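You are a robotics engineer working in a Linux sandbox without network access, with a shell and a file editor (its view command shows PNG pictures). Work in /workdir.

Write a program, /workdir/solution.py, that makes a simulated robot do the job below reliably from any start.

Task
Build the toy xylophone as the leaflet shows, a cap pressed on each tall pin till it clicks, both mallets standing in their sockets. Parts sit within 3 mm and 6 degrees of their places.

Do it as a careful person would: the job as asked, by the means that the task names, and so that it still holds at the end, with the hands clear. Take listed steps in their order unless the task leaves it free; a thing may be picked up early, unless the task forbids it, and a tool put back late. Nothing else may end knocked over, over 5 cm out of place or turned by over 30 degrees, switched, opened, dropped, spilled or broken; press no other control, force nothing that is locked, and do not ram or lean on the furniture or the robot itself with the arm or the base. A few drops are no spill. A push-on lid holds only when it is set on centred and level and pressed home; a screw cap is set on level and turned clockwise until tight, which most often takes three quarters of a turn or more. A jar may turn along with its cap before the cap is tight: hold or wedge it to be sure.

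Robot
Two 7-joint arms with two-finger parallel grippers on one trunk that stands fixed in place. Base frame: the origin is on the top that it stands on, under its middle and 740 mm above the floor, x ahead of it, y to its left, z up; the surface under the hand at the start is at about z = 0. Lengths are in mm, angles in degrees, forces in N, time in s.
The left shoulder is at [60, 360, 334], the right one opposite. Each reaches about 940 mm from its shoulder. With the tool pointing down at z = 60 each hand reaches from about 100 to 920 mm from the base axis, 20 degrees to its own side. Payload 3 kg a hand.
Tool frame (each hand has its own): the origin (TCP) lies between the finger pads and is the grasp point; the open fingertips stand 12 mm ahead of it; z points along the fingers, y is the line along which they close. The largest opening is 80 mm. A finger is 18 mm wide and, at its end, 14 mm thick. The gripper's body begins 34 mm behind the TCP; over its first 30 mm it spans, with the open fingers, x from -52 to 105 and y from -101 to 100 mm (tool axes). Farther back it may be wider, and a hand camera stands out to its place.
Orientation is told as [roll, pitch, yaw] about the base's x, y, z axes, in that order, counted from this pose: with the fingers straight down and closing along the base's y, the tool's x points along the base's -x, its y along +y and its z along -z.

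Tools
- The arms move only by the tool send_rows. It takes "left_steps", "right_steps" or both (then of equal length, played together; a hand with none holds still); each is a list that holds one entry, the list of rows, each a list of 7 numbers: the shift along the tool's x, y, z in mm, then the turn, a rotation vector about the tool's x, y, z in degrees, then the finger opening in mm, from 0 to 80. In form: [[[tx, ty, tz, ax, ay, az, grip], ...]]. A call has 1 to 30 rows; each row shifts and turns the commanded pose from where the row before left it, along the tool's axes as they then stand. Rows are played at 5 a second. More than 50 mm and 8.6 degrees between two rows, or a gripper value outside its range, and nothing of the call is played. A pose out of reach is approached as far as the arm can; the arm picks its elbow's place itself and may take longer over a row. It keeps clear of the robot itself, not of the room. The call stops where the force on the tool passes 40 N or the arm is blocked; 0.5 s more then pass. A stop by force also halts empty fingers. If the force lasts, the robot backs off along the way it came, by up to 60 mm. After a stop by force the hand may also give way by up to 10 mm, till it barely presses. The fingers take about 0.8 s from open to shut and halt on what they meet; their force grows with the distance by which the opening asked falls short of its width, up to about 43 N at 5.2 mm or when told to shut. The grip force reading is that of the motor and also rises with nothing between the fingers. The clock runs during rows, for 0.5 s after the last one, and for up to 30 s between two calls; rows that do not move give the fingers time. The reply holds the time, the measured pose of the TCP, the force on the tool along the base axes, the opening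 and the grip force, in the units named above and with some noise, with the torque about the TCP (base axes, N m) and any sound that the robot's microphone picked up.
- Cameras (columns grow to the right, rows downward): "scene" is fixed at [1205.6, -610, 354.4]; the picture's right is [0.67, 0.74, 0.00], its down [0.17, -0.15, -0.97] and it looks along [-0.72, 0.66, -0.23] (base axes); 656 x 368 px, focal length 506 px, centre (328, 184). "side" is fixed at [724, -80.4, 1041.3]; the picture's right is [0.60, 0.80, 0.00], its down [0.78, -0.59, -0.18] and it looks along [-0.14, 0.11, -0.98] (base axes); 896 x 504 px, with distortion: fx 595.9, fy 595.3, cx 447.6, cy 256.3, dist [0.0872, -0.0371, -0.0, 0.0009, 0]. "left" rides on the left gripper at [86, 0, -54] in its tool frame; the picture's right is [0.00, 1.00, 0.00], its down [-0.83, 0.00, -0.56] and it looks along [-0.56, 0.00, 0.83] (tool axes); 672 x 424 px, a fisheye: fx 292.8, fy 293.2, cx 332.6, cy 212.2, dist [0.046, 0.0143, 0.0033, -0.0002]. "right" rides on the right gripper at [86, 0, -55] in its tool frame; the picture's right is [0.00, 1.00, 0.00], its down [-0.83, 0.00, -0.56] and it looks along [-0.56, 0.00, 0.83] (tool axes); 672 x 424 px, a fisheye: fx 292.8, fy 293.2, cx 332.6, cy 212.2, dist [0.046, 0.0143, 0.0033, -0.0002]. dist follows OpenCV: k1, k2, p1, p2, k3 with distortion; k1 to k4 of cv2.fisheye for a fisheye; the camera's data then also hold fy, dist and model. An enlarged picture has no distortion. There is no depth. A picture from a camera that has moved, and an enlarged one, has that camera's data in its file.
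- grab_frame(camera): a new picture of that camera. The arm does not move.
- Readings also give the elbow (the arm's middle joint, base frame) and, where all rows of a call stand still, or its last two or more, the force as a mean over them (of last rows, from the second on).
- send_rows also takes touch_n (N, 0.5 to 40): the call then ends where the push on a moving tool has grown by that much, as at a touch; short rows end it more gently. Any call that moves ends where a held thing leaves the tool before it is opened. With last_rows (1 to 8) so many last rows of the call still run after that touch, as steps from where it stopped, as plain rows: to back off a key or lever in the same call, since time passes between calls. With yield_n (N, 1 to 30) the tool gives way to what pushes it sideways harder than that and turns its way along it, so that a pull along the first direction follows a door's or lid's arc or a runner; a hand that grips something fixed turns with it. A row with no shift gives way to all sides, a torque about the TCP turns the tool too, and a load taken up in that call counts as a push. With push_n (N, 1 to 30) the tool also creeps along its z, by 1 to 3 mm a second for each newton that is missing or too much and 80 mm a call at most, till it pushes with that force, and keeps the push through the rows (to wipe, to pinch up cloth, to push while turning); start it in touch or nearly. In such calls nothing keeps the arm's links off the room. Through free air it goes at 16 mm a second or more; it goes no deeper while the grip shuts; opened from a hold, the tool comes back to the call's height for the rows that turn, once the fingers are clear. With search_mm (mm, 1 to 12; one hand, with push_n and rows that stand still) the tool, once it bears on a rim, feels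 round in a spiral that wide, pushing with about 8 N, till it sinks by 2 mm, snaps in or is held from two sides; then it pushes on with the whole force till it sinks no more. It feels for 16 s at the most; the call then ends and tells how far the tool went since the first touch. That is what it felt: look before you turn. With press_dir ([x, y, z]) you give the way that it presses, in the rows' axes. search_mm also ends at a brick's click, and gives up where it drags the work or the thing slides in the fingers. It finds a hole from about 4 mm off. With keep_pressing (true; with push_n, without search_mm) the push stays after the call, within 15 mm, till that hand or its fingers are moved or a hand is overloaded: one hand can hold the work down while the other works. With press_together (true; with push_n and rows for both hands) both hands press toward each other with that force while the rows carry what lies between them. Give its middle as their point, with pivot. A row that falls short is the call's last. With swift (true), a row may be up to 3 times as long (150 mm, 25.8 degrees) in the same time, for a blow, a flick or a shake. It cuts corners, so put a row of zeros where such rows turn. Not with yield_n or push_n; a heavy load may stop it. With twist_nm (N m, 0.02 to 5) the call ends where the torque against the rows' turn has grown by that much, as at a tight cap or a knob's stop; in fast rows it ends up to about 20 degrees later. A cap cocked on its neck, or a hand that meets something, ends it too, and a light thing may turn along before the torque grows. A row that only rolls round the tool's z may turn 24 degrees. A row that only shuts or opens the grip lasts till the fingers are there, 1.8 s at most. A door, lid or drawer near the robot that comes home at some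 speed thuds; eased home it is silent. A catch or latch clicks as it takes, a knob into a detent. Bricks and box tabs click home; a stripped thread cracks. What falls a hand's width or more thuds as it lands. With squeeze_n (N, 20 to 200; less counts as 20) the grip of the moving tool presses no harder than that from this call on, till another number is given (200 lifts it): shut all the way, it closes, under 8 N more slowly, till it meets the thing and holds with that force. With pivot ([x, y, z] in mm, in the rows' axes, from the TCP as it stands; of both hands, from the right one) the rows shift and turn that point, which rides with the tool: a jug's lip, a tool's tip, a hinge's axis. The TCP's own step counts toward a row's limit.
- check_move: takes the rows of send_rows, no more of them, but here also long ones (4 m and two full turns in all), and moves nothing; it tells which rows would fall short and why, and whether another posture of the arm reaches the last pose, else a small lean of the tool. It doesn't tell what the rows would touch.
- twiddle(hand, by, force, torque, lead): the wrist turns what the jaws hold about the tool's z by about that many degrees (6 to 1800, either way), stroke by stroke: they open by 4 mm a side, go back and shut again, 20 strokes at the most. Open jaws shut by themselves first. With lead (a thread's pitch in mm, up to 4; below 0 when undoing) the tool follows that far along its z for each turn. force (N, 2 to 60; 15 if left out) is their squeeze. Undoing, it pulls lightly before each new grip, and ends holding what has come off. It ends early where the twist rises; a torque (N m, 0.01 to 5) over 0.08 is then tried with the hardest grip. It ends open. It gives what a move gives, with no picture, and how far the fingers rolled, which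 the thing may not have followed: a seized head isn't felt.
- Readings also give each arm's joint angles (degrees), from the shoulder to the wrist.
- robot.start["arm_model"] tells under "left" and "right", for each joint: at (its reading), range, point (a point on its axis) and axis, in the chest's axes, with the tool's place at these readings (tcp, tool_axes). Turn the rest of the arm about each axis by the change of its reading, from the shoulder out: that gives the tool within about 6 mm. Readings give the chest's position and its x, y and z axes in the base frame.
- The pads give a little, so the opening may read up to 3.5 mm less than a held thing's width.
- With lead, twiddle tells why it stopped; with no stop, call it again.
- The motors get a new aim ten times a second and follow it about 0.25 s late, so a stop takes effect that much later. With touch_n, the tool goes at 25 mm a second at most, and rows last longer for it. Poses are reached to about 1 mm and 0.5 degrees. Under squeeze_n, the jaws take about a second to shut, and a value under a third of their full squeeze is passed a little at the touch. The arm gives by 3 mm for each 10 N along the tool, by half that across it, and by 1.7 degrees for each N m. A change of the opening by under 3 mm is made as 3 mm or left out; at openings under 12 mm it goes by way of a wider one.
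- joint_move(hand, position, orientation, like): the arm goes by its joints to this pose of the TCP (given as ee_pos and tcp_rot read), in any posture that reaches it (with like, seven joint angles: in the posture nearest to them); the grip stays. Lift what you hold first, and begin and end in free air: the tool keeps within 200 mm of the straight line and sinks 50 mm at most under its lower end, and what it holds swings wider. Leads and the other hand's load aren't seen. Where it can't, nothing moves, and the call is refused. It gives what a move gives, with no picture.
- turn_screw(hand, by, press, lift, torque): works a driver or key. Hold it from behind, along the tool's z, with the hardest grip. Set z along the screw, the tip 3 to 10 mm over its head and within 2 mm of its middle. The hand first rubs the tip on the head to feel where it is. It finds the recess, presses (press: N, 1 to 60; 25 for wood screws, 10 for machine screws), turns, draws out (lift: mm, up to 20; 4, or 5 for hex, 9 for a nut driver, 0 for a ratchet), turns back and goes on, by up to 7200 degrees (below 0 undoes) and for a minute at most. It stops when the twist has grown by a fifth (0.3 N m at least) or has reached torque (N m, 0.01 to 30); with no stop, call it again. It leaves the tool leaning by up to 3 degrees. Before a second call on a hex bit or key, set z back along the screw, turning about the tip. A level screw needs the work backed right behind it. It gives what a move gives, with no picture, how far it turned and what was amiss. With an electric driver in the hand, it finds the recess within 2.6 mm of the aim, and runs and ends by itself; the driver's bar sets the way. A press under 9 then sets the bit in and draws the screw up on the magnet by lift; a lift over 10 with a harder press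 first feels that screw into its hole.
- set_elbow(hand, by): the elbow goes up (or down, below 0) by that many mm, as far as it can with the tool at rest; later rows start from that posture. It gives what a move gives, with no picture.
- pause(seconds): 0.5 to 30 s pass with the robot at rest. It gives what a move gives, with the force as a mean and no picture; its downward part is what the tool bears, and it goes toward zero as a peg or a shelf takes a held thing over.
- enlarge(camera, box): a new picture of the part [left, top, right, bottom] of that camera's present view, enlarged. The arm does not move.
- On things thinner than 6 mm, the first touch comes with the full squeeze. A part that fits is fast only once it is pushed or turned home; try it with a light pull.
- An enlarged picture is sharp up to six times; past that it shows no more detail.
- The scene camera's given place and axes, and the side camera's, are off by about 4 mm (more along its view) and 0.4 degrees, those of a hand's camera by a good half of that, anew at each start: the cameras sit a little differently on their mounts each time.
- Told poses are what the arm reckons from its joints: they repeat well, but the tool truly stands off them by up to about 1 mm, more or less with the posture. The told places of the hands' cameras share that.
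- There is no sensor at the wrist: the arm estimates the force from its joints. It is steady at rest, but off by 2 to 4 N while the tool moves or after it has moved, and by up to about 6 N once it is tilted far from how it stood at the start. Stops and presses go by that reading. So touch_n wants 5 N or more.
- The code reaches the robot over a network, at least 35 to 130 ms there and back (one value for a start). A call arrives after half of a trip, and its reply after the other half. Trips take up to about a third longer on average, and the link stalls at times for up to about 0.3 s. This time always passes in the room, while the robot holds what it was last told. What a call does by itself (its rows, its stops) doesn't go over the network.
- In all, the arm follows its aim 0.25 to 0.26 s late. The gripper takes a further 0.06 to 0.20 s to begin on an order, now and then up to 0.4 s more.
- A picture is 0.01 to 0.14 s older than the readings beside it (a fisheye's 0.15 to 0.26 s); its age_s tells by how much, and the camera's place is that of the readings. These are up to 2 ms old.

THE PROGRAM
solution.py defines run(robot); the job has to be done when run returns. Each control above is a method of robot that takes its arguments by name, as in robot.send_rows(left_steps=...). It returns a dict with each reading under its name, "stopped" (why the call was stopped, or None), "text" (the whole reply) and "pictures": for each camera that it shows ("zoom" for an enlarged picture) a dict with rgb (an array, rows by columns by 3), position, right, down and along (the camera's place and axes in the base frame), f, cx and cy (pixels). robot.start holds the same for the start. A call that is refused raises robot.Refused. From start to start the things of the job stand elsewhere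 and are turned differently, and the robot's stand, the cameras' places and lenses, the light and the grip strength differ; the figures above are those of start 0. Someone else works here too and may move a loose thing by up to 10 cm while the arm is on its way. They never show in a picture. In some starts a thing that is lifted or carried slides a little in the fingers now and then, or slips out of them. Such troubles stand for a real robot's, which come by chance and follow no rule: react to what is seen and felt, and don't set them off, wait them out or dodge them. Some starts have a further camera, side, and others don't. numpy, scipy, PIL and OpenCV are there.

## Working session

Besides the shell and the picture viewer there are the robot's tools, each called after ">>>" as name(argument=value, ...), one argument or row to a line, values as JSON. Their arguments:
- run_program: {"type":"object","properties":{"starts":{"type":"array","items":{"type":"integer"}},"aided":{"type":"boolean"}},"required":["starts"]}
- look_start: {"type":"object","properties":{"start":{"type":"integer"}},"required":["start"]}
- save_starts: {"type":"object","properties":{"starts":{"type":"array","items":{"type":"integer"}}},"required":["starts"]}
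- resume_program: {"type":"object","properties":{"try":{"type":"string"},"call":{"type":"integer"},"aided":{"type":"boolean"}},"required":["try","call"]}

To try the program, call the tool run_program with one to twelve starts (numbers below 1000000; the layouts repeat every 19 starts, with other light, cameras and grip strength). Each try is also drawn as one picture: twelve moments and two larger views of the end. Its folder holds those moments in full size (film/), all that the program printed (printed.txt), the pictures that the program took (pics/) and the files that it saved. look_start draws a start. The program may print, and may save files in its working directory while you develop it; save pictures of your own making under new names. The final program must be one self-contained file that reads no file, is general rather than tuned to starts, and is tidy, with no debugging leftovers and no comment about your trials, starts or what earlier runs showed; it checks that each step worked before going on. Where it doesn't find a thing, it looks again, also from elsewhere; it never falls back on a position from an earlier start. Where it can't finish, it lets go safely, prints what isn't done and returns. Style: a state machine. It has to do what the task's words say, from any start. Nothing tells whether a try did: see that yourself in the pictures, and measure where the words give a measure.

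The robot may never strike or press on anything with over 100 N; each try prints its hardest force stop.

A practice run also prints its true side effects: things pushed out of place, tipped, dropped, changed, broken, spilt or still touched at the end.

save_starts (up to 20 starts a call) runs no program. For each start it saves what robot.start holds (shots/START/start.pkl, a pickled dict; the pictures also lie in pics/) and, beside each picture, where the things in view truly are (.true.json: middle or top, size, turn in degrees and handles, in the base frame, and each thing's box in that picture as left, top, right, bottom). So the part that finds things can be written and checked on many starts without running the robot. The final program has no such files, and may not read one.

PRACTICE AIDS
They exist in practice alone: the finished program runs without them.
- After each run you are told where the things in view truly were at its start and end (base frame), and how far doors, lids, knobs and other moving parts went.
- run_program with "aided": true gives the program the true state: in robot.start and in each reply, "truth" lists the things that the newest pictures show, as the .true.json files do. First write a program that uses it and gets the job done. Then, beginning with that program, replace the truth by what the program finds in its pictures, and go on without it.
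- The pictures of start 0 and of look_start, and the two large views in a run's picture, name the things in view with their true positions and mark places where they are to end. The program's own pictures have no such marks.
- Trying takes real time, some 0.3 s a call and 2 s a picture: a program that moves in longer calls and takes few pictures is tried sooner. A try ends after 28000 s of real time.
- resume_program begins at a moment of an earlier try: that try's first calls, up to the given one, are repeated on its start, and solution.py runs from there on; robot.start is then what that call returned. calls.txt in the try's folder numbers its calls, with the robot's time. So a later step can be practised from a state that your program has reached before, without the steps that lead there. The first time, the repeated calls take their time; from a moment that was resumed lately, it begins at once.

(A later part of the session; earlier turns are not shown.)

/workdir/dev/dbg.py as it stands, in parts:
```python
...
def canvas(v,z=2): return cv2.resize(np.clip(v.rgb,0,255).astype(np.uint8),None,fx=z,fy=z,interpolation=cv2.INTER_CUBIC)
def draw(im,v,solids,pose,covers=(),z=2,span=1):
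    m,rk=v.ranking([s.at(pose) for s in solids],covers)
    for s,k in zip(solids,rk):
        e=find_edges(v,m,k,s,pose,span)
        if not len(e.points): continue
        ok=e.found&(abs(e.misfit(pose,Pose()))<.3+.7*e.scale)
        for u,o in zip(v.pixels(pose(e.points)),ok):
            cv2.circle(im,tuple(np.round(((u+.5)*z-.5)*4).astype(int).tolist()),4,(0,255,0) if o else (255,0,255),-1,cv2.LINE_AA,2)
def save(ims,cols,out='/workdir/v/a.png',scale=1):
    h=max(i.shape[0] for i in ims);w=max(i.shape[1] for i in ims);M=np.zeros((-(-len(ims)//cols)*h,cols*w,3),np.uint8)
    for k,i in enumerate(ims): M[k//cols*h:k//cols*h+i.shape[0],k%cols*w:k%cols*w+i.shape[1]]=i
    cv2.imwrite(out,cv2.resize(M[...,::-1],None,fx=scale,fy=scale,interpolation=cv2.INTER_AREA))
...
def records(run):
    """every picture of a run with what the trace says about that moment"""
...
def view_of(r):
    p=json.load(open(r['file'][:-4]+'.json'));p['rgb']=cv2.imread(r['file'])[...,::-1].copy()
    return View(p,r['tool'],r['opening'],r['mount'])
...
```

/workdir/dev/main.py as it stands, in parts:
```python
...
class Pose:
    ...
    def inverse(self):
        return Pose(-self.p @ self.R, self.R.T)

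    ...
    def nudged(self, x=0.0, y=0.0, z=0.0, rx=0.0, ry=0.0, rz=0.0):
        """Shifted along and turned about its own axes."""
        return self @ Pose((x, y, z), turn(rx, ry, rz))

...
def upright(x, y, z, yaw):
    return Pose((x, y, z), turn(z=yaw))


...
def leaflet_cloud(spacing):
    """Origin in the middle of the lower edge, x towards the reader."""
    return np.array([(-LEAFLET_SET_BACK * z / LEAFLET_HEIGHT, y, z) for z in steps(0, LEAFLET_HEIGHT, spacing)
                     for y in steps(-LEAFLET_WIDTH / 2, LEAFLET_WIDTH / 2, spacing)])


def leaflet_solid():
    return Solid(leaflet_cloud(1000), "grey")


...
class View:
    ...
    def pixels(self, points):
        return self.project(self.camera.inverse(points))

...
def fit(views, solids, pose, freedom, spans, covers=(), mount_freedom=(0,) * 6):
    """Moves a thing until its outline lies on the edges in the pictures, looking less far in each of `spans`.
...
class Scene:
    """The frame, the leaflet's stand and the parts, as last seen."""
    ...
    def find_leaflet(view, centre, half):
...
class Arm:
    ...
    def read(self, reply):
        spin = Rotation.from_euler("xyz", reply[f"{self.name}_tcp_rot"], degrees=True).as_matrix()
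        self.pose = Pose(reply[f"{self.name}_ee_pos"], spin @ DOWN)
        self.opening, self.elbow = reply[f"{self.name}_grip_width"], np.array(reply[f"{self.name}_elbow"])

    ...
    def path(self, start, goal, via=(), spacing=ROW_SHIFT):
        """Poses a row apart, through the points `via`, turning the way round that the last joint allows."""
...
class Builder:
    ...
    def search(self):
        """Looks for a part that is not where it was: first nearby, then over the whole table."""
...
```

View /workdir/runs/028_start55/film.png

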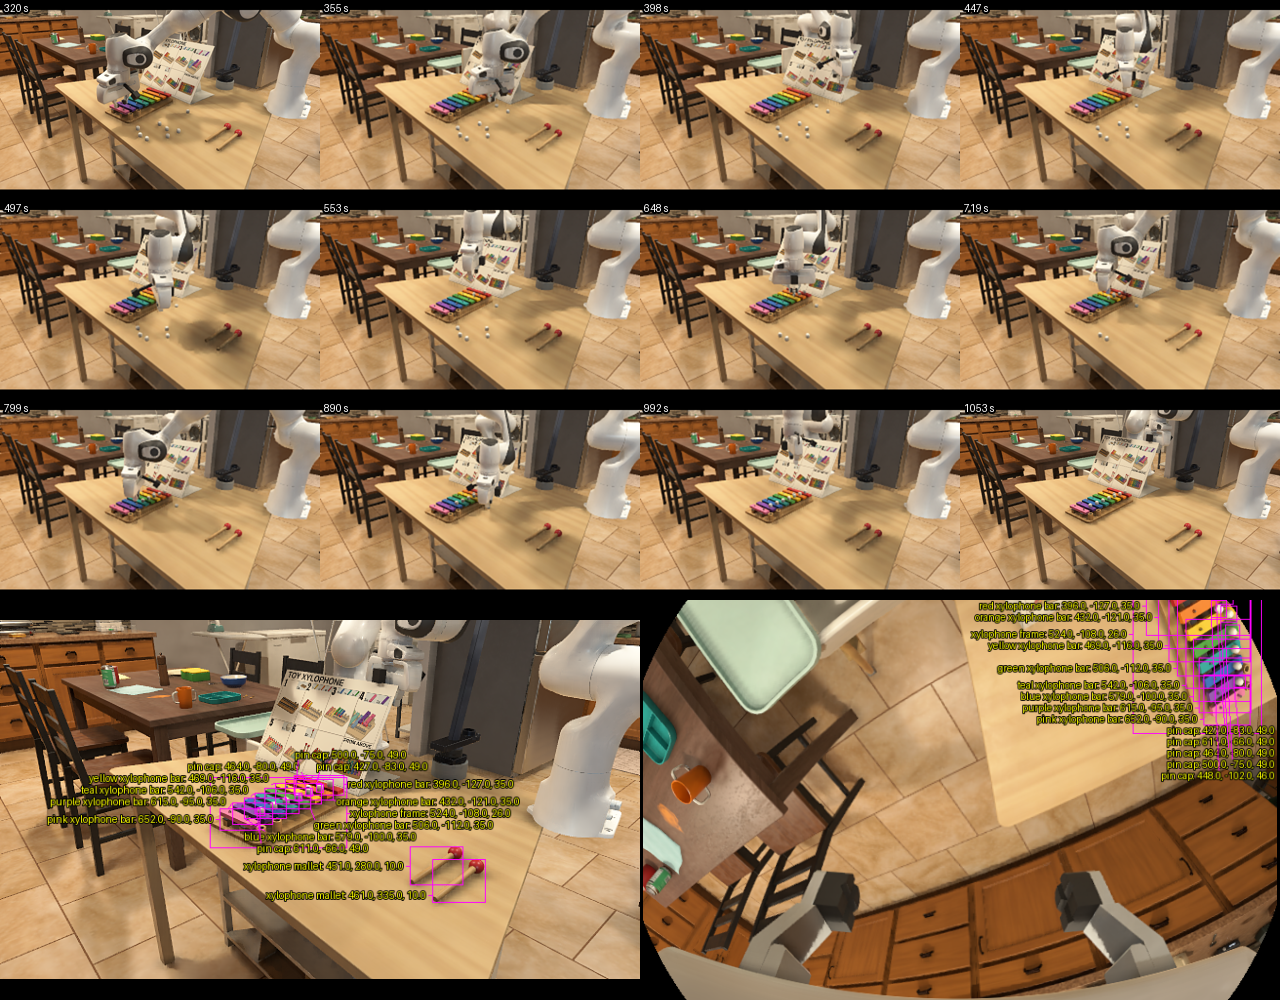

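```bash
cd /workdir/dev; grep -o '"[^"]*leaflet[^}]*}' ../shots/*/*.true.json ../shots/*/pics/*.true.json 2>/dev/null | head -2 | cut -c1-500; grep -m1 -o "leaflet \[.*y[-0-9.]*" ../runs/022_start55/trace.txt; cat > t35.py <<'E'
from dbg import *
R=records('028_start55');L=open('/workdir/runs/022_start55/trace.txt').read().splitlines()
m=re.search(r'leaflet (\[.*?\]) y(\S+)',[l for l in L if l.startswith('    frame')][-1]);leaf=upright(*ast.literal_eval(m.group(1)),float(m.group(2)));print(leaf.inverse((133,-125,0)),leaf.inverse((130.6,-117.5,229)),leaf.inverse((288,32,22)),leaf.inverse((262,32,21)))
ims=[]
ex=[r for r in R if r['state']=='examine' and not r['zoom']]
for r in [r for r in R if r['call'] in(578,582)]+[ex[0],ex[3]]:
    v=view_of(r);im=canvas(v,1)
    for p in ((133,-125,7),(288,32,22),(262,32,21)): cv2.circle(im,tuple(v.pixels(np.array(p)).astype(int).tolist()),12,(0,255,0),1)
    for u in v.pixels(leaf(leaflet_cloud(1000))): cv2.circle(im,tuple(u.astype(int).tolist()),4,(255,0,0),-1)
    ims.append(im)
save(ims,2)
E
python3 t35.py
```

```text
leaflet [325.5, -180.9, 0.0] y-1.2 t0.0 [('red bar', [452.0, 239.0]), ('orange bar', [452.0, 198.0]), ('y
[-193.61498549   50.3650414     0.        ] [-196.13249428   57.82641858  229.        ] [-41.10015627 209.78030688  22.        ] [-67.09694871 209.37191663  21.        ]
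```

View /workdir/v/a.png

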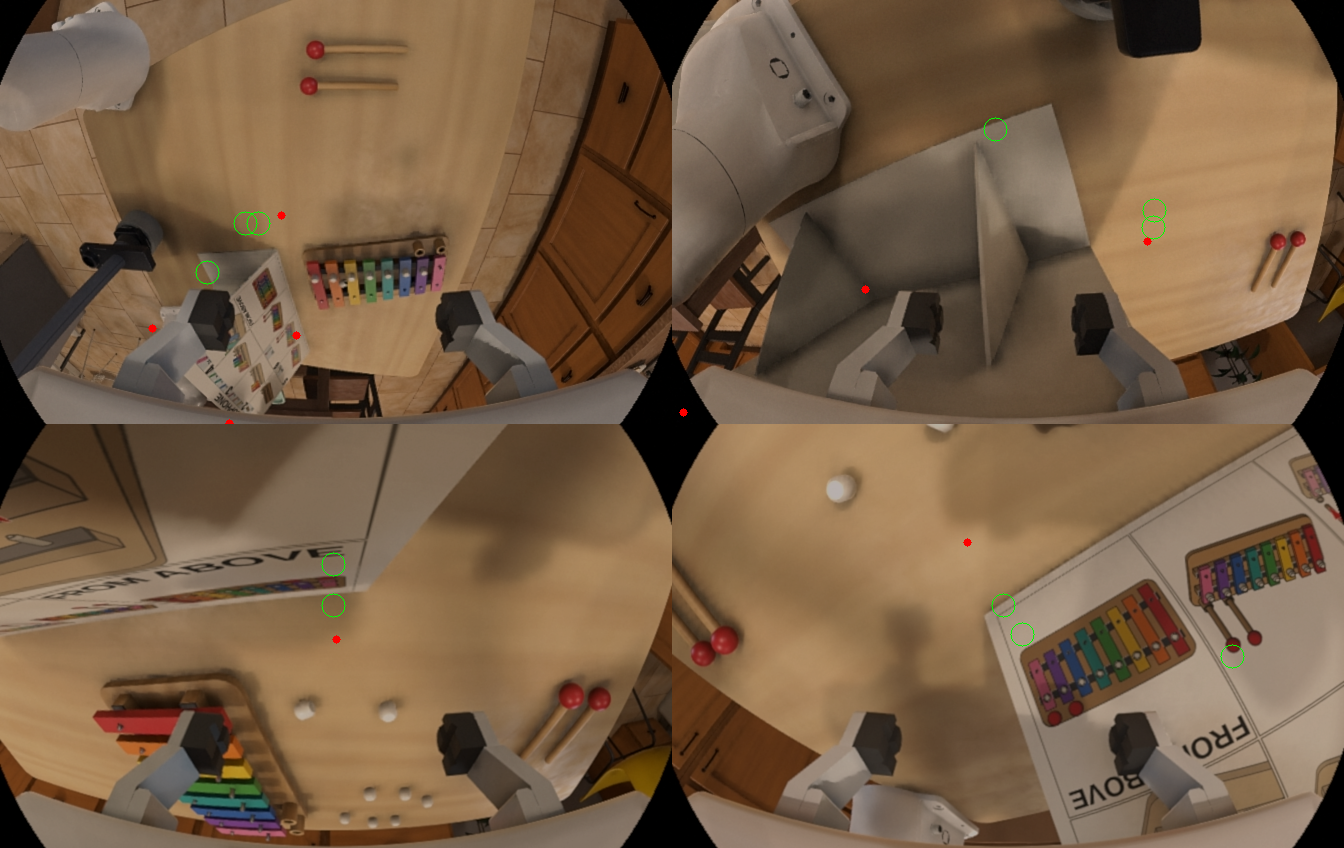

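```bash
cd /workdir/dev; cat > t36.py <<'E'
from dbg import *
from scipy.optimize import least_squares
R=records('028_start55');mount=[r for r in records('022_start55') if r['arm']=='left'][-1]['mount']
r=[r for r in R if r['call']==582][0];r['mount']=mount;v=view_of(r)
def back(u,z=0): return least_squares(lambda p:v.pixels(np.array([*p,z]))-u,(200,-100)).x.round(1)
for n,u in dict(rear=(380,105),front=(418,247),ribfoot=(306,142),ribfront=(354,258),rib2foot=(134,214),rib2front=(202,300),rear2=(90,219)).items(): print(n,back(u,2))
E
python3 t36.py; cat > t37.py <<'E'
from dbg import *
for d in sorted(glob.glob('/workdir/runs/02[026]_*')):
    run=os.path.basename(d);R=[r for r in records(run) if r['state'] in('survey','calibrate')];L=open(d+'/trace.txt').read().splitlines()
    m=re.search(r'leaflet (\[.*?\]) y(\S+)',[l for l in L if l.startswith('    frame')][-1]);leaf=upright(*ast.literal_eval(m.group(1)),float(m.group(2)))
    mounts={h:[r for r in records(run) if r['arm']==h][-1]['mount'] for h in('left','right')}
    for r in R: r['mount']=mounts[r['arm']]
    vs=[view_of(r) for r in R];out=[]
    fs=[fit(vs,[leaflet_solid()],leaf.nudged(y=y),(10,30,0,0,0,3),(20,12,6,3,2)) for y in (0,-60,-30,30,60)]
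    b=max(fs,key=lambda f:f.support);e=leaf.inverse@b.pose
    print(run,len(vs),b.pose.p.round(),round(b.pose.yaw,1),'err',e.p.round(1),round(e.yaw,1),' '.join('%.2f'%f.support for f in fs),b.length,flush=True)
E
python3 t37.py
```

```text
rear [121.3 -67.6]
front [313.7 -48.3]
ribfoot [ 141.2 -148.5]
ribfront [ 310.2 -134.2]
rib2foot [ 168.4 -405. ]
rib2front [ 347.8 -394.2]
rear2 [ 154.9 -495.4]
020_start11 11 [316. -78.   0.] 3.8 err [ 0.2 -4.5  0. ] 0.1 0.47 0.34 0.41 0.35 0.34 2830
020_start16 11 [ 282. -132.    0.] 44.4 err [1.2 2.  0. ] 0.2 0.51 0.37 0.40 0.42 0.38 2853
020_start18 11 [ 334. -258.    0.] 39.7 err [2.  2.6 0. ] 0.3 0.47 0.37 0.40 0.47 0.38 2330
020_start2 11 [ 321. -149.    0.] -0.4 err [ -2.9 -10.9   0. ] 0.3 0.36 0.37 0.49 0.41 0.44 2877
020_start3 11 [ 256. -127.    0.] 49.7 err [2.9 1.  0. ] -0.2 0.53 0.36 0.42 0.38 0.34 2783
020_start8 11 [ 391. -242.    0.] 27.0 err [0.1 0.2 0. ] 0.1 0.65 0.49 0.59 0.64 0.49 2730
022_start42 11 [ 333. -162.    0.] -0.3 err [1.6 0.3 0. ] -0.1 0.42 0.33 0.38 0.33 0.31 3095
022_start43 11 [311. -61.   0.] 4.9 err [0.  2.4 0. ] -0.0 0.58 0.43 0.43 0.52 0.40 2833
022_start44 11 [306. -82.   0.] -8.8 err [0.4 4.2 0. ] 0.5 0.41 0.25 0.28 0.38 0.25 2707
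022_start45 11 [ 373. -276.    0.] 37.5 err [0.8 0.1 0. ] -0.0 0.59 0.40 0.42 0.59 0.41 2731
022_start46 11 [ 390. -242.    0.] 27.1 err [-0.9  0.6  0. ] 0.1 0.42 0.35 0.41 0.42 0.37 2652
022_start47 11 [298. -19.   0.] 8.8 err [ 0.8 -1.5  0. ] -0.7 0.51 0.34 0.39 0.38 0.35 2752
022_start48 11 [310. -74.   0.] 4.4 err [ 1.4 -1.5  0. ] -0.1 0.57 0.39 0.41 0.40 0.39 2769
022_start49 11 [317. -76.   0.] 3.5 err [-0.7  3.2  0. ] -0.0 0.53 0.41 0.43 0.44 0.41 2856
022_start50 11 [313. -30.   0.] -0.5 err [ 1.9 12.5  0. ] 0.4 0.50 0.39 0.41 0.54 0.36 2836
022_start54 11 [ 282. -129.    0.] 44.2 err [1.5 2.5 0. ] -0.1 0.55 0.44 0.45 0.46 0.43 2969
022_start55 11 [ 325. -175.    0.] -0.6 err [-1.1  3.8  0. ] 0.3 0.50 0.41 0.40 0.40 0.34 2714
022_start56 11 [ 331. -256.    0.] 39.6 err [0.7 0.5 0. ] 0.3 0.81 0.58 0.80 0.64 0.58 2289
026_start3 11 [ 255. -127.    0.] 49.8 err [0.7 0.1 0. ] 0.0 0.61 0.48 0.52 0.51 0.51 2813
026_start44 11 [306. -82.   0.] -9.0 err [2.6 0.4 0. ] 0.3 0.43 0.24 0.38 0.23 0.21 2723
026_start50 11 [313. -32.   0.] -0.4 err [-2.3 12.5  0. ] 0.9 0.46 0.35 0.37 0.49 0.40 2820
```

```bash
cd /workdir/dev; cat > t38.py <<'E'
from dbg import *
def leaf_of(run):
    L=open(f'/workdir/runs/{run}/trace.txt').read().splitlines()
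    m=re.search(r'leaflet (\[.*?\]) y(\S+)',[l for l in L if l.startswith('    frame')][-1]);return upright(*ast.literal_eval(m.group(1)),float(m.group(2)))
if __name__=='__main__':
  for run in sys.argv[1:]:
    leaf=leaf_of(run);R=[r for r in records(run) if not r['zoom']];out=[]
    for r in R[::(1 if len(sys.argv)==2 else 3)]:
        v=view_of(r);f=Scene.find_leaflet(v,leaf.p,130)
        if f and f.length>150: e=leaf.inverse@f.pose;out.append('%d:(%.0f,%.0f,%.0f°)%.1f'%(r['call'],*e.p[:2],e.yaw,f.support))
    print(run,' '.join(out),flush=True)
E
python3 t38.py 022_start55
```

```text
022_start55 8:(4,1,-0°)0.8 13:(-2,-0,-1°)0.7 16:(-0,-2,-0°)0.8 28:(-3,1,-0°)1.0 33:(-2,-4,-1°)0.9 36:(4,-15,-0°)1.0 39:(5,-55,0°)0.8 130:(-2,-15,-0°)0.9 141:(-1,-9,-0°)1.0 162:(-4,-16,-0°)1.0 172:(-3,-10,-0°)1.0 200:(-4,-10,-0°)1.0 231:(-5,-10,-0°)0.9 262:(-8,-10,0°)0.7 328:(1,-2,-0°)0.9 342:(1,-2,-0°)0.9 389:(-2,-1,-0°)0.9 437:(-3,-1,-0°)0.9 520:(-6,-1,-1°)0.8
```

```bash
cd /workdir/dev; python3 - <<'E'
from t38 import *
leaf=leaf_of('022_start55');mount={h:[r for r in records('022_start55') if r['arm']==h][-1]['mount'] for h in('left','right')};ims=[]
for r in [r for r in records('028_start55') if not r['zoom']][:14]:
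    r['mount']=mount[r['arm']];v=view_of(r);f=Scene.find_leaflet(v,leaf.p,130)
    if f: e=leaf.inverse@f.pose;print('%d %s:(%.0f,%.0f,%.0f°)%.1f n%d'%(r['call'],r['state'],*e.p[:2],e.yaw,f.support,f.length))
    im=canvas(v,1);draw(im,v,[leaflet_solid()],leaf,z=1,span=3);cv2.putText(im,str(r['call']),(4,16),0,.5,(255,255,0),1);ims.append(im)
save(ims[:6],2)
E
sed -n 1,50p ../runs/028_start55/trace.txt | cut -c1-200
```

```text
3 :(0,-0,-0°)0.8 n429
29 search_fallen:(-2,-4,-0°)0.8 n308
32 search_fallen:(-1,-2,-0°)0.9 n210
35 search_fallen:(1,-6,-0°)1.0 n231
59 examine:(-25,20,7°)0.9 n206
62 recover:(-26,20,7°)0.9 n207
  #2 send l 14  -> [429.7, 269.2, 400.1] [-0.3, -0.1, -89.7] w 79.8 F [1.6, -0.5, -0.4] q [8, -32, 4, 140, 3, 73, -78]  
  #3 grab_frame left
STATE choose a cap on the red bar's tall pin left t=325 cpu=1
  #5 send l 10  -> [551.2, 169.5, 100.7] [0.0, 0.2, -90.2] w 50.0 F [-1.5, 1.1, 1.2] q [12, 20, 8, 132, -6, 29, -65]  
    way left cost 2.6 [550.1, 169.7, 15.5] y90.0 t0.0 open 28.0 grip [0.0, 0.0, 8.0] y90.0 t0.0
STATE aim a cap on the red bar's tall pin left t=337 cpu=10
  #6 grab_frame left
  #8 send l 2  -> [551.1, 169.7, 100.8] [0.0, 0.2, -90.2] w 50.0 F [-1.6, 1.0, 1.2] q [12, 20, 8, 132, -6, 29, -65]  
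    way left cost 1.7 [551.4, 170.0, 15.5] y90.0 t0.0 open 28.0 grip [0.0, 0.0, 8.0] y90.0 t0.0
STATE grasp a cap on the red bar's tall pin left t=340 cpu=11
  #9 send l 4  -> [551.6, 169.8, 43.8] [-0.1, -0.5, -89.7] w 27.9 F [-0.3, 2.1, 0.6] q [13, 28, 7, 131, -8, 22, -63]  
  #10 enlarge left
    fit grasp [551.7, 169.5, 7.5] y0.0 t0.0 d [0.31, -0.54, 0.0] [0.0, 0.0, 0.0] n57 s0.96 f0.72 b0.96
  #11 send l 2  -> [551.7, 170.3, 33.6] [0.2, 0.0, -90.2] w 27.9 F [0.4, 1.5, 0.4] q [14, 29, 6, 130, -9, 21, -63]  
  #12 send l 2  -> [551.3, 169.3, 30.7] [-0.2, 0.3, -89.7] w 27.9 F [0.6, 0.2, 0.9] q [14, 30, 6, 130, -9, 21, -62]  
  #13 send l 2  -> [551.5, 169.0, 29.5] [0.2, 0.0, -90.2] w 27.9 F [0.0, 0.0, 1.8] q [14, 30, 6, 130, -9, 20, -62]  
  #14 send l 2  -> [552.3, 169.9, 29.7] [0.2, 0.0, -90.2] w 27.9 F [-0.5, -0.2, 1.1] q [14, 30, 6, 130, -9, 20, -63]  
  #15 send l 2  -> [551.5, 169.0, 29.5] [-0.5, -0.1, -89.7] w 27.9 F [-0.2, -0.4, 0.5] q [13, 30, 7, 130, -8, 21, -63]  
  #16 send l 2  -> [551.6, 169.5, 29.5] [0.2, 0.0, -90.2] w 27.9 F [0.5, -0.3, 1.2] q [14, 30, 6, 130, -9, 20, -62]  
  #17 send l 5 {'touch_n': 7} -> [551.5, 169.7, 14.8] [0.1, 0.0, -89.7] w 27.9 F [1.4, -0.1, 1.7] q [14, 32, 6, 129, -9, 19, -62]  
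  #18 send l 2  -> [551.6, 169.7, 15.0] [0.2, 0.0, -89.7] w 15.1 F [1.3, -0.3, 1.8] q [14, 32, 6, 129, -9, 19, -62]  
  #19 send l 3  -> [551.7, 169.9, 30.5] [0.2, 0.0, -89.7] w 15.1 F [-0.4, -0.8, -0.1] q [14, 30, 6, 130, -9, 20, -62]  
  #20 send l 3  -> [551.7, 169.9, 85.2] [0.1, 0.0, -89.7] w 15.1 F [-1.3, 0.9, -0.7] q [12, 22, 9, 132, -7, 27, -64]  
STATE deliver a cap on the red bar's tall pin left t=352 cpu=11
  #21 enlarge left
    fit find_in_hand [551.8, 169.7, 77.7] y90.3 t0.1 d [0.04, -0.13, 0.01] [-0.0, -0.0, 0.0] n36 s0.94 f0.81 b0.95
STATE seat_cap a cap on the red bar's tall pin left t=352 cpu=11
  #23 send l 4  -> [477.5, 53.6, 82.3] [0.2, 0.2, -106.7] w 0.0 F [-0.3, 1.4, 1.2] q [23, 21, 12, 133, -11, 26, -62] stopped in row 4 (left hand): the held thing left the tool; the commanded pose is n
TROUBLE the cap is no longer in the left hand
STATE recover a cap on the red bar's tall pin left t=354 cpu=12
  #24 send l 2  -> [477.5, 53.6, 82.3] [0.2, 0.0, -106.7] w 0.0 F [-0.4, 1.8, 1.2] q [23, 21, 13, 134, -11, 26, -63]  
  #25 send l 2  -> [477.5, 53.6, 82.2] [0.2, 0.0, -106.7] w 49.8 F [-0.4, 1.8, 1.0] q [23, 21, 12, 134, -11, 26, -63]  
  #26 grab_frame left
STATE choose a cap on the red bar's tall pin left t=357 cpu=12
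    way left cost 1.7 [551.4, 170.0, 15.5] y90.0 t0.0 open 28.0 grip [0.0, 0.0, 8.0] y90.0 t0.0
STATE search_fallen a cap on the red bar's tall pin left t=357 cpu=12
  #28 send l 5  -> [476.9, 52.7, 219.8] [-0.2, 0.2, -126.3] w 79.8 F [-0.9, 0.4, 0.6] q [16, 4, 20, 132, -2, 45, -88]  
  #29 grab_frame left
  #31 send l 8  -> [477.5, 54.2, 219.8] [0.2, 0.1, -76.4] w 79.8 F [-1.1, 1.1, -0.1] q [18, 4, 18, 132, -2, 44, -39]  
  #32 grab_frame left
  #34 send l 8  -> [477.9, 53.1, 219.6] [-0.2, -0.1, -26.1] w 79.8 F [0.9, 1.9, 1.7] q [20, 4, 16, 132, -1, 44, 11]  
  #35 grab_frame left
  #37 send l 8  -> [477.6, 53.9, 221.1] [0.1, -0.1, 23.6] w 79.8 F [-0.3, 0.6, 2.0] q [22, 4, 15, 132, -1, 45, 61]  
  #38 grab_frame left
    fit track_frame [524.2, -109.9, 0.0] y8.3 t0.0 d [-0.49, -1.01, 0.0] [0.0, 0.0, 0.2] n1617 s0.73 f0.98 b0.81
    LOOSE [('[288.3, 32.1, 22.6] y-107.5 t72.0', [-0.07, -0.95, 0.31], 'D'), ('[261.7, 32.2, 21.0] y-90.0 t75.1', [-0.0, -0.97, 0.26], 'D')] 10
STATE choose a cap on the red bar's tall pin left t=366 cpu=23
    way left cost 1.7 [551.4, 170.0, 15.5] y90.0 t0.0 open 28.0 grip [0.0, 0.0, 8.0] y90.0 t0.0
STATE examine a cap on the red bar's tall pin left t=366 cpu=23
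  #40 send l 17  -> [379.7, 621.3, 448.3] [-0.1, 0.1, 29.9] w 79.8 F [-0.1, -1.4, -0.3] q [-4, -31, -28, 128, -14, 80, 4]  
```

View /workdir/v/a.png

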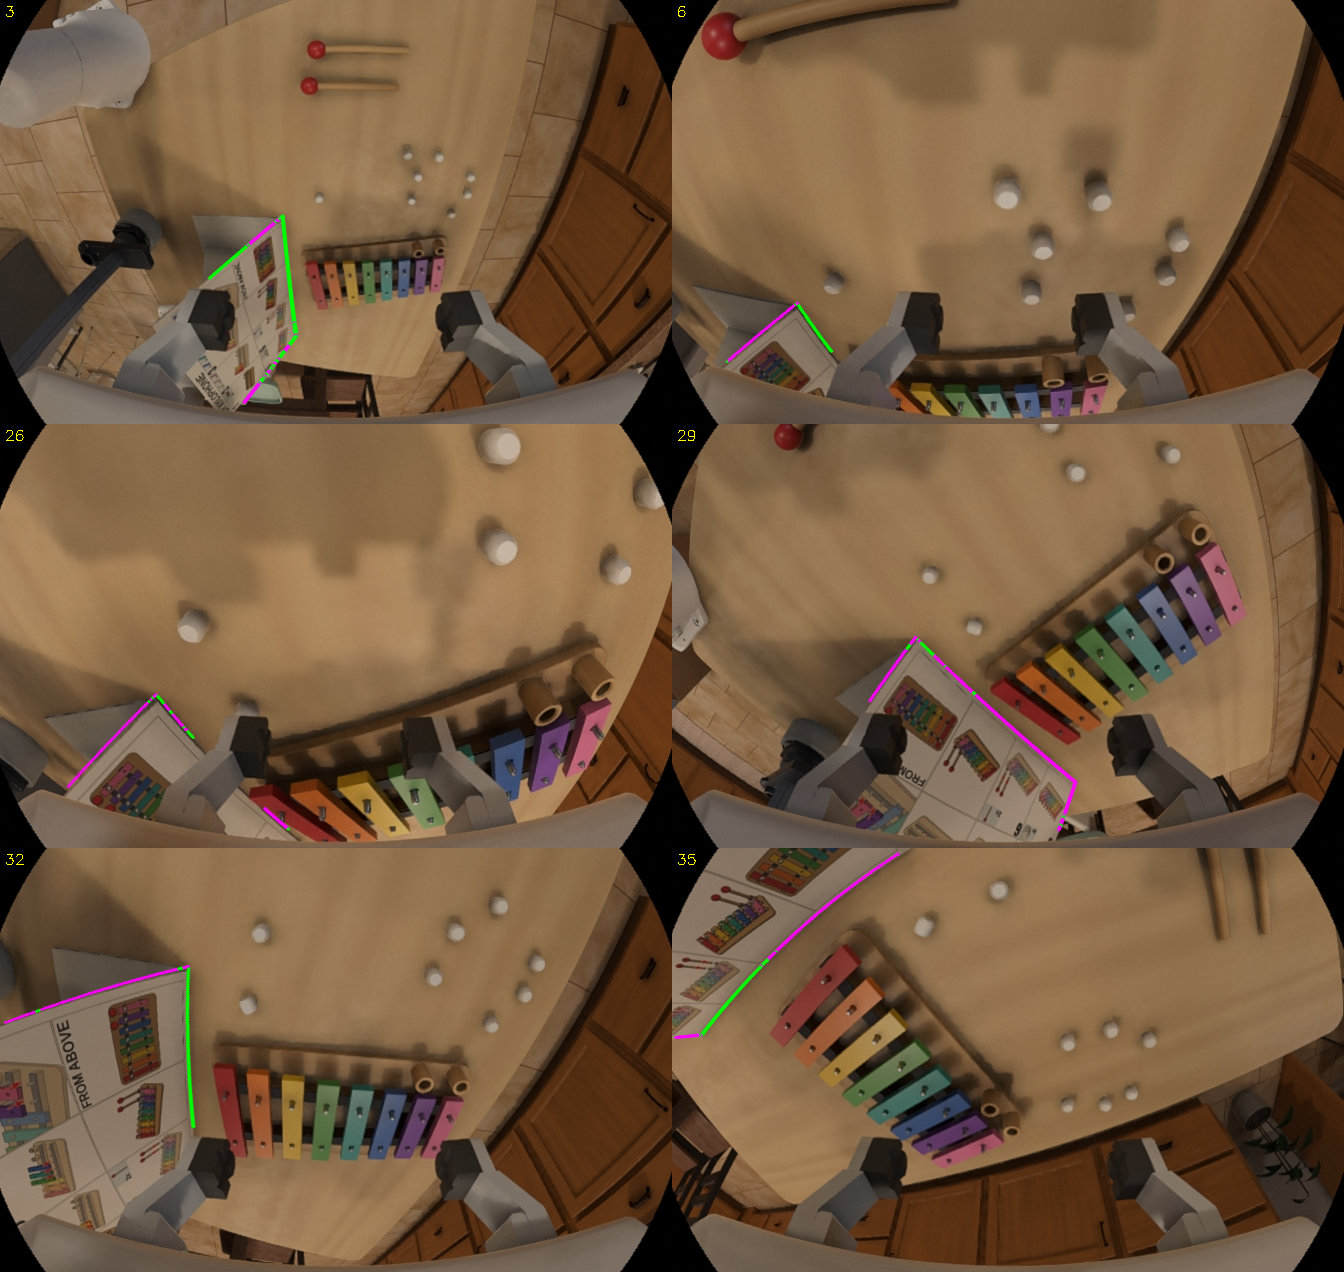

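```bash
cd /workdir; sed -n 50,112p runs/028_start55/trace.txt | cut -c1-200; python3 - <<'E'
import sys;sys.path.insert(0,'/workdir/dev')
from t38 import *
leaf=leaf_of('022_start55');mount={h:[r for r in records('022_start55') if r['arm']==h][-1]['mount'] for h in('left','right')};ims=[]
for r in [r for r in records('028_start55') if not r['zoom']][7:]:
    r['mount']=mount[r['arm']];v=view_of(r);f=Scene.find_leaflet(v,leaf.p,160)
    if f and f.length>200: e=leaf.inverse@f.pose;print('%d %s:(%.0f,%.0f,%.0f°)%.1f'%(r['call'],r['state'][:4],*e.p[:2],e.yaw,f.support),end=' ')
E
```

```text
  #40 send l 17  -> [379.7, 621.3, 448.3] [-0.1, 0.1, 29.9] w 79.8 F [-0.1, -1.4, -0.3] q [-4, -31, -28, 128, -14, 80, 4]  
  #41 set_ l 0 {'hand': 'left', 'by': 150} -> [380.2, 620.4, 448.1] [-0.1, 0.1, 29.8] w 79.8 F [-0.7, -0.8, 0.4] q [-14, -29, -20, 128, -10, 79, 0]  
  #43 send r 20  -> [288.1, 31.8, 127.2] [-0.2, 0.1, -0.1] w 80.0 F [0.0, -2.1, 4.5] q [7, 11, 50, 146, -17, 29, 72]  
  #44 grab_frame right
  #45 enlarge right
  #47 send r 8  -> [288.7, 32.1, 127.4] [0.1, 0.0, 49.6] w 80.0 F [0.5, -0.6, 1.5] q [-3, 14, 60, 146, -25, 30, 28]  
  #48 set_ r 0 {'hand': 'right', 'by': 150} -> [288.9, 32.2, 127.6] [0.1, 0.0, 49.4] w 80.0 F [0.4, -0.9, 1.5] q [10, 10, 48, 146, -15, 28, 21]  
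  #49 grab_frame right
  #50 enlarge right
  #52 send r 8  -> [288.3, 32.2, 127.8] [0.0, -0.1, 100.0] w 80.0 F [0.3, -0.1, 1.3] q [2, 12, 55, 146, -20, 29, -26]  
  #53 set_ r 0 {'hand': 'right', 'by': 150} -> [288.4, 32.2, 127.9] [0.0, -0.2, 99.9] w 80.0 F [0.4, -0.1, 1.4] q [2, 12, 55, 146, -20, 29, -26]  
  #54 grab_frame right
  #55 enlarge right
  #57 send r 8  -> [288.2, 31.7, 127.5] [-0.1, 0.4, 150.0] w 80.0 F [1.4, -0.5, 0.8] q [-5, 14, 61, 146, -27, 30, -71]  
  #58 set_ r 0 {'hand': 'right', 'by': 150} -> [288.2, 31.8, 127.6] [-0.1, 0.3, 149.9] w 80.0 F [1.0, 0.0, 0.5] q [6, 11, 52, 146, -18, 28, -77]  
  #59 grab_frame right
  #60 enlarge right
TROUBLE no cap is to be made out where one seemed to be
STATE recover a cap on the red bar's tall pin right t=398 cpu=23
  #61 send r 2  -> [288.3, 31.7, 127.6] [-0.1, 0.4, 149.9] w 50.0 F [0.9, -0.1, 0.5] q [6, 11, 52, 146, -19, 28, -77]  
  #62 grab_frame right
STATE choose a cap on the red bar's tall pin right t=399 cpu=23
    way left cost 1.7 [551.4, 170.0, 15.5] y90.0 t0.0 open 28.0 grip [0.0, 0.0, 8.0] y90.0 t0.0
STATE examine a cap on the red bar's tall pin right t=399 cpu=23
  #64 send r 20  -> [261.8, 33.3, 186.5] [-0.1, 0.2, 2.8] w 80.0 F [0.1, 1.4, 3.0] q [19, -5, 45, 148, 6, 37, 55]  
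  #65 grab_frame right
  #66 enlarge right
  #68 send r 8  -> [261.5, 31.5, 125.9] [-0.1, 0.1, 52.9] w 80.0 F [0.3, -2.1, 1.7] q [17, 7, 44, 149, -11, 27, 18]  
  #69 grab_frame right
  #70 enlarge right
  #72 send r 8  -> [261.8, 32.2, 125.9] [0.0, -0.1, 102.9] w 80.0 F [-1.3, -0.2, 2.4] q [10, 8, 50, 148, -14, 27, -30]  
  #73 grab_frame right
  #74 enlarge right
  #76 send r 8  -> [261.8, 32.4, 125.7] [0.2, 0.1, 152.5] w 80.0 F [-0.8, 1.4, 4.3] q [0, 11, 60, 148, -21, 28, -75]  
  #77 set_ r 0 {'hand': 'right', 'by': 150} -> [261.2, 32.7, 125.4] [0.0, -0.1, 152.6] w 80.0 F [-1.1, -0.4, 3.0] q [45, 5, 18, 149, -3, 26, -87]  
  #78 grab_frame right
  #79 enlarge right
TROUBLE no cap is to be made out where one seemed to be
STATE recover a cap on the red bar's tall pin right t=414 cpu=24
  #80 send r 2  -> [261.3, 32.6, 125.5] [0.0, -0.1, 152.6] w 50.0 F [-1.0, -0.6, 3.0] q [45, 5, 18, 149, -4, 26, -87]  
  #81 grab_frame right
STATE choose a cap on the red bar's tall pin right t=416 cpu=24
  #83 send r 5  -> [402.7, 80.6, 101.2] [0.1, -0.2, 150.1] w 50.0 F [-0.5, 0.0, 1.7] q [39, 24, 12, 125, -9, 32, -92]  
    way right cost 2.0 [402.0, 80.4, 15.5] y-30.0 t0.0 open 28.0 grip [0.0, 0.0, 8.0] y-30.0 t0.0
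STATE aim a cap on the red bar's tall pin right t=426 cpu=32
  #84 grab_frame right
  #86 send r 2  -> [401.7, 80.7, 100.2] [-0.2, 0.2, 150.0] w 50.0 F [0.0, -1.2, 0.7] q [40, 24, 12, 126, -10, 31, -91]  
    way right cost 1.7 [402.0, 80.9, 15.5] y-30.0 t0.0 open 28.0 grip [0.0, 0.0, 8.0] y-30.0 t0.0
STATE grasp a cap on the red bar's tall pin right t=428 cpu=33
  #87 send r 4  -> [401.8, 81.3, 43.4] [-0.2, 0.2, 150.0] w 27.9 F [-1.0, 1.6, 3.6] q [42, 31, 9, 124, -11, 25, -90]  
  #88 enlarge right
    fit grasp [401.9, 81.0, 7.5] y0.0 t0.0 d [-0.08, 0.12, 0.0] [0.0, 0.0, 0.0] n57 s0.98 f0.75 b0.97
  #89 send r 2  -> [401.8, 80.4, 33.9] [0.2, -0.4, 150.0] w 27.9 F [-0.8, -0.4, 1.8] q [42, 33, 9, 124, -11, 25, -90]  
  #90 send r 2  -> [402.0, 80.4, 30.7] [-0.1, 0.2, 149.9] w 27.9 F [-1.0, -0.1, 1.7] q [43, 33, 8, 124, -12, 24, -89]  
  #91 send r 2  -> [402.4, 82.2, 29.5] [-0.2, 0.2, 149.9] w 27.9 F [-1.0, 0.2, 1.8] q [43, 33, 8, 123, -12, 24, -89]  
  #92 send r 2  -> [401.8, 80.6, 29.7] [0.2, -0.4, 149.9] w 27.9 F [-1.2, -0.2, 1.0] q [42, 33, 9, 123, -11, 24, -90]  
  #93 send r 2  -> [401.8, 80.8, 29.9] [0.3, 0.1, 150.4] w 27.9 F [0.5, 1.4, 0.8] q [43, 33, 9, 123, -12, 25, -90]  
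  #94 send r 2  -> [402.1, 81.4, 28.9] [-0.2, 0.2, 149.9] w 27.9 F [-1.3, 0.8, 1.8] q [43, 33, 8, 123, -12, 24, -89]  
  #95 send r 5 {'touch_n': 7} -> [402.1, 81.0, 15.4] [-0.2, 0.2, 149.9] w 27.9 F [0.8, -0.3, 3.1] q [43, 35, 8, 123, -12, 22, -89]  
  #96 send r 2  -> [402.1, 80.8, 15.3] [-0.3, -0.3, 149.9] w 14.5 F [0.0, 0.0, 2.6] q [42, 35, 8, 123, -12, 22, -90]  
  #97 send r 3  -> [401.8, 80.7, 30.3] [-0.2, -0.3, 149.9] w 14.5 F [0.1, 0.4, -0.4] q [42, 33, 9, 124, -12, 24, -90]  
  #98 send r 3  -> [401.7, 80.9, 85.8] [0.0, -0.3, 150.0] w 14.5 F [-0.7, -1.5, 1.3] q [40, 26, 12, 125, -10, 30, -91]  
STATE deliver a cap on the red bar's tall pin right t=441 cpu=34
126 chec:(4,-79,7°)1.0 165 chec:(1,-76,8°)1.0 167 reco:(2,-79,7°)0.9 170 sear:(9,-84,7°)1.0 182 exam:(8,-87,7°)1.0 323 seat:(4,-95,7°)1.0 332 chec:(5,-90,7°)1.0 343 chec:(5,-87,7°)1.0 372 chec:(3,-93,7°)1.0 386 chec:(4,-89,7°)0.9 453 sear:(8,-81,7°)0.9 546 exam:(8,-87,7°)1.0 564 sear:(7,-83,7°)1.0 578 sear:(4,-85,7°)0.8 
```

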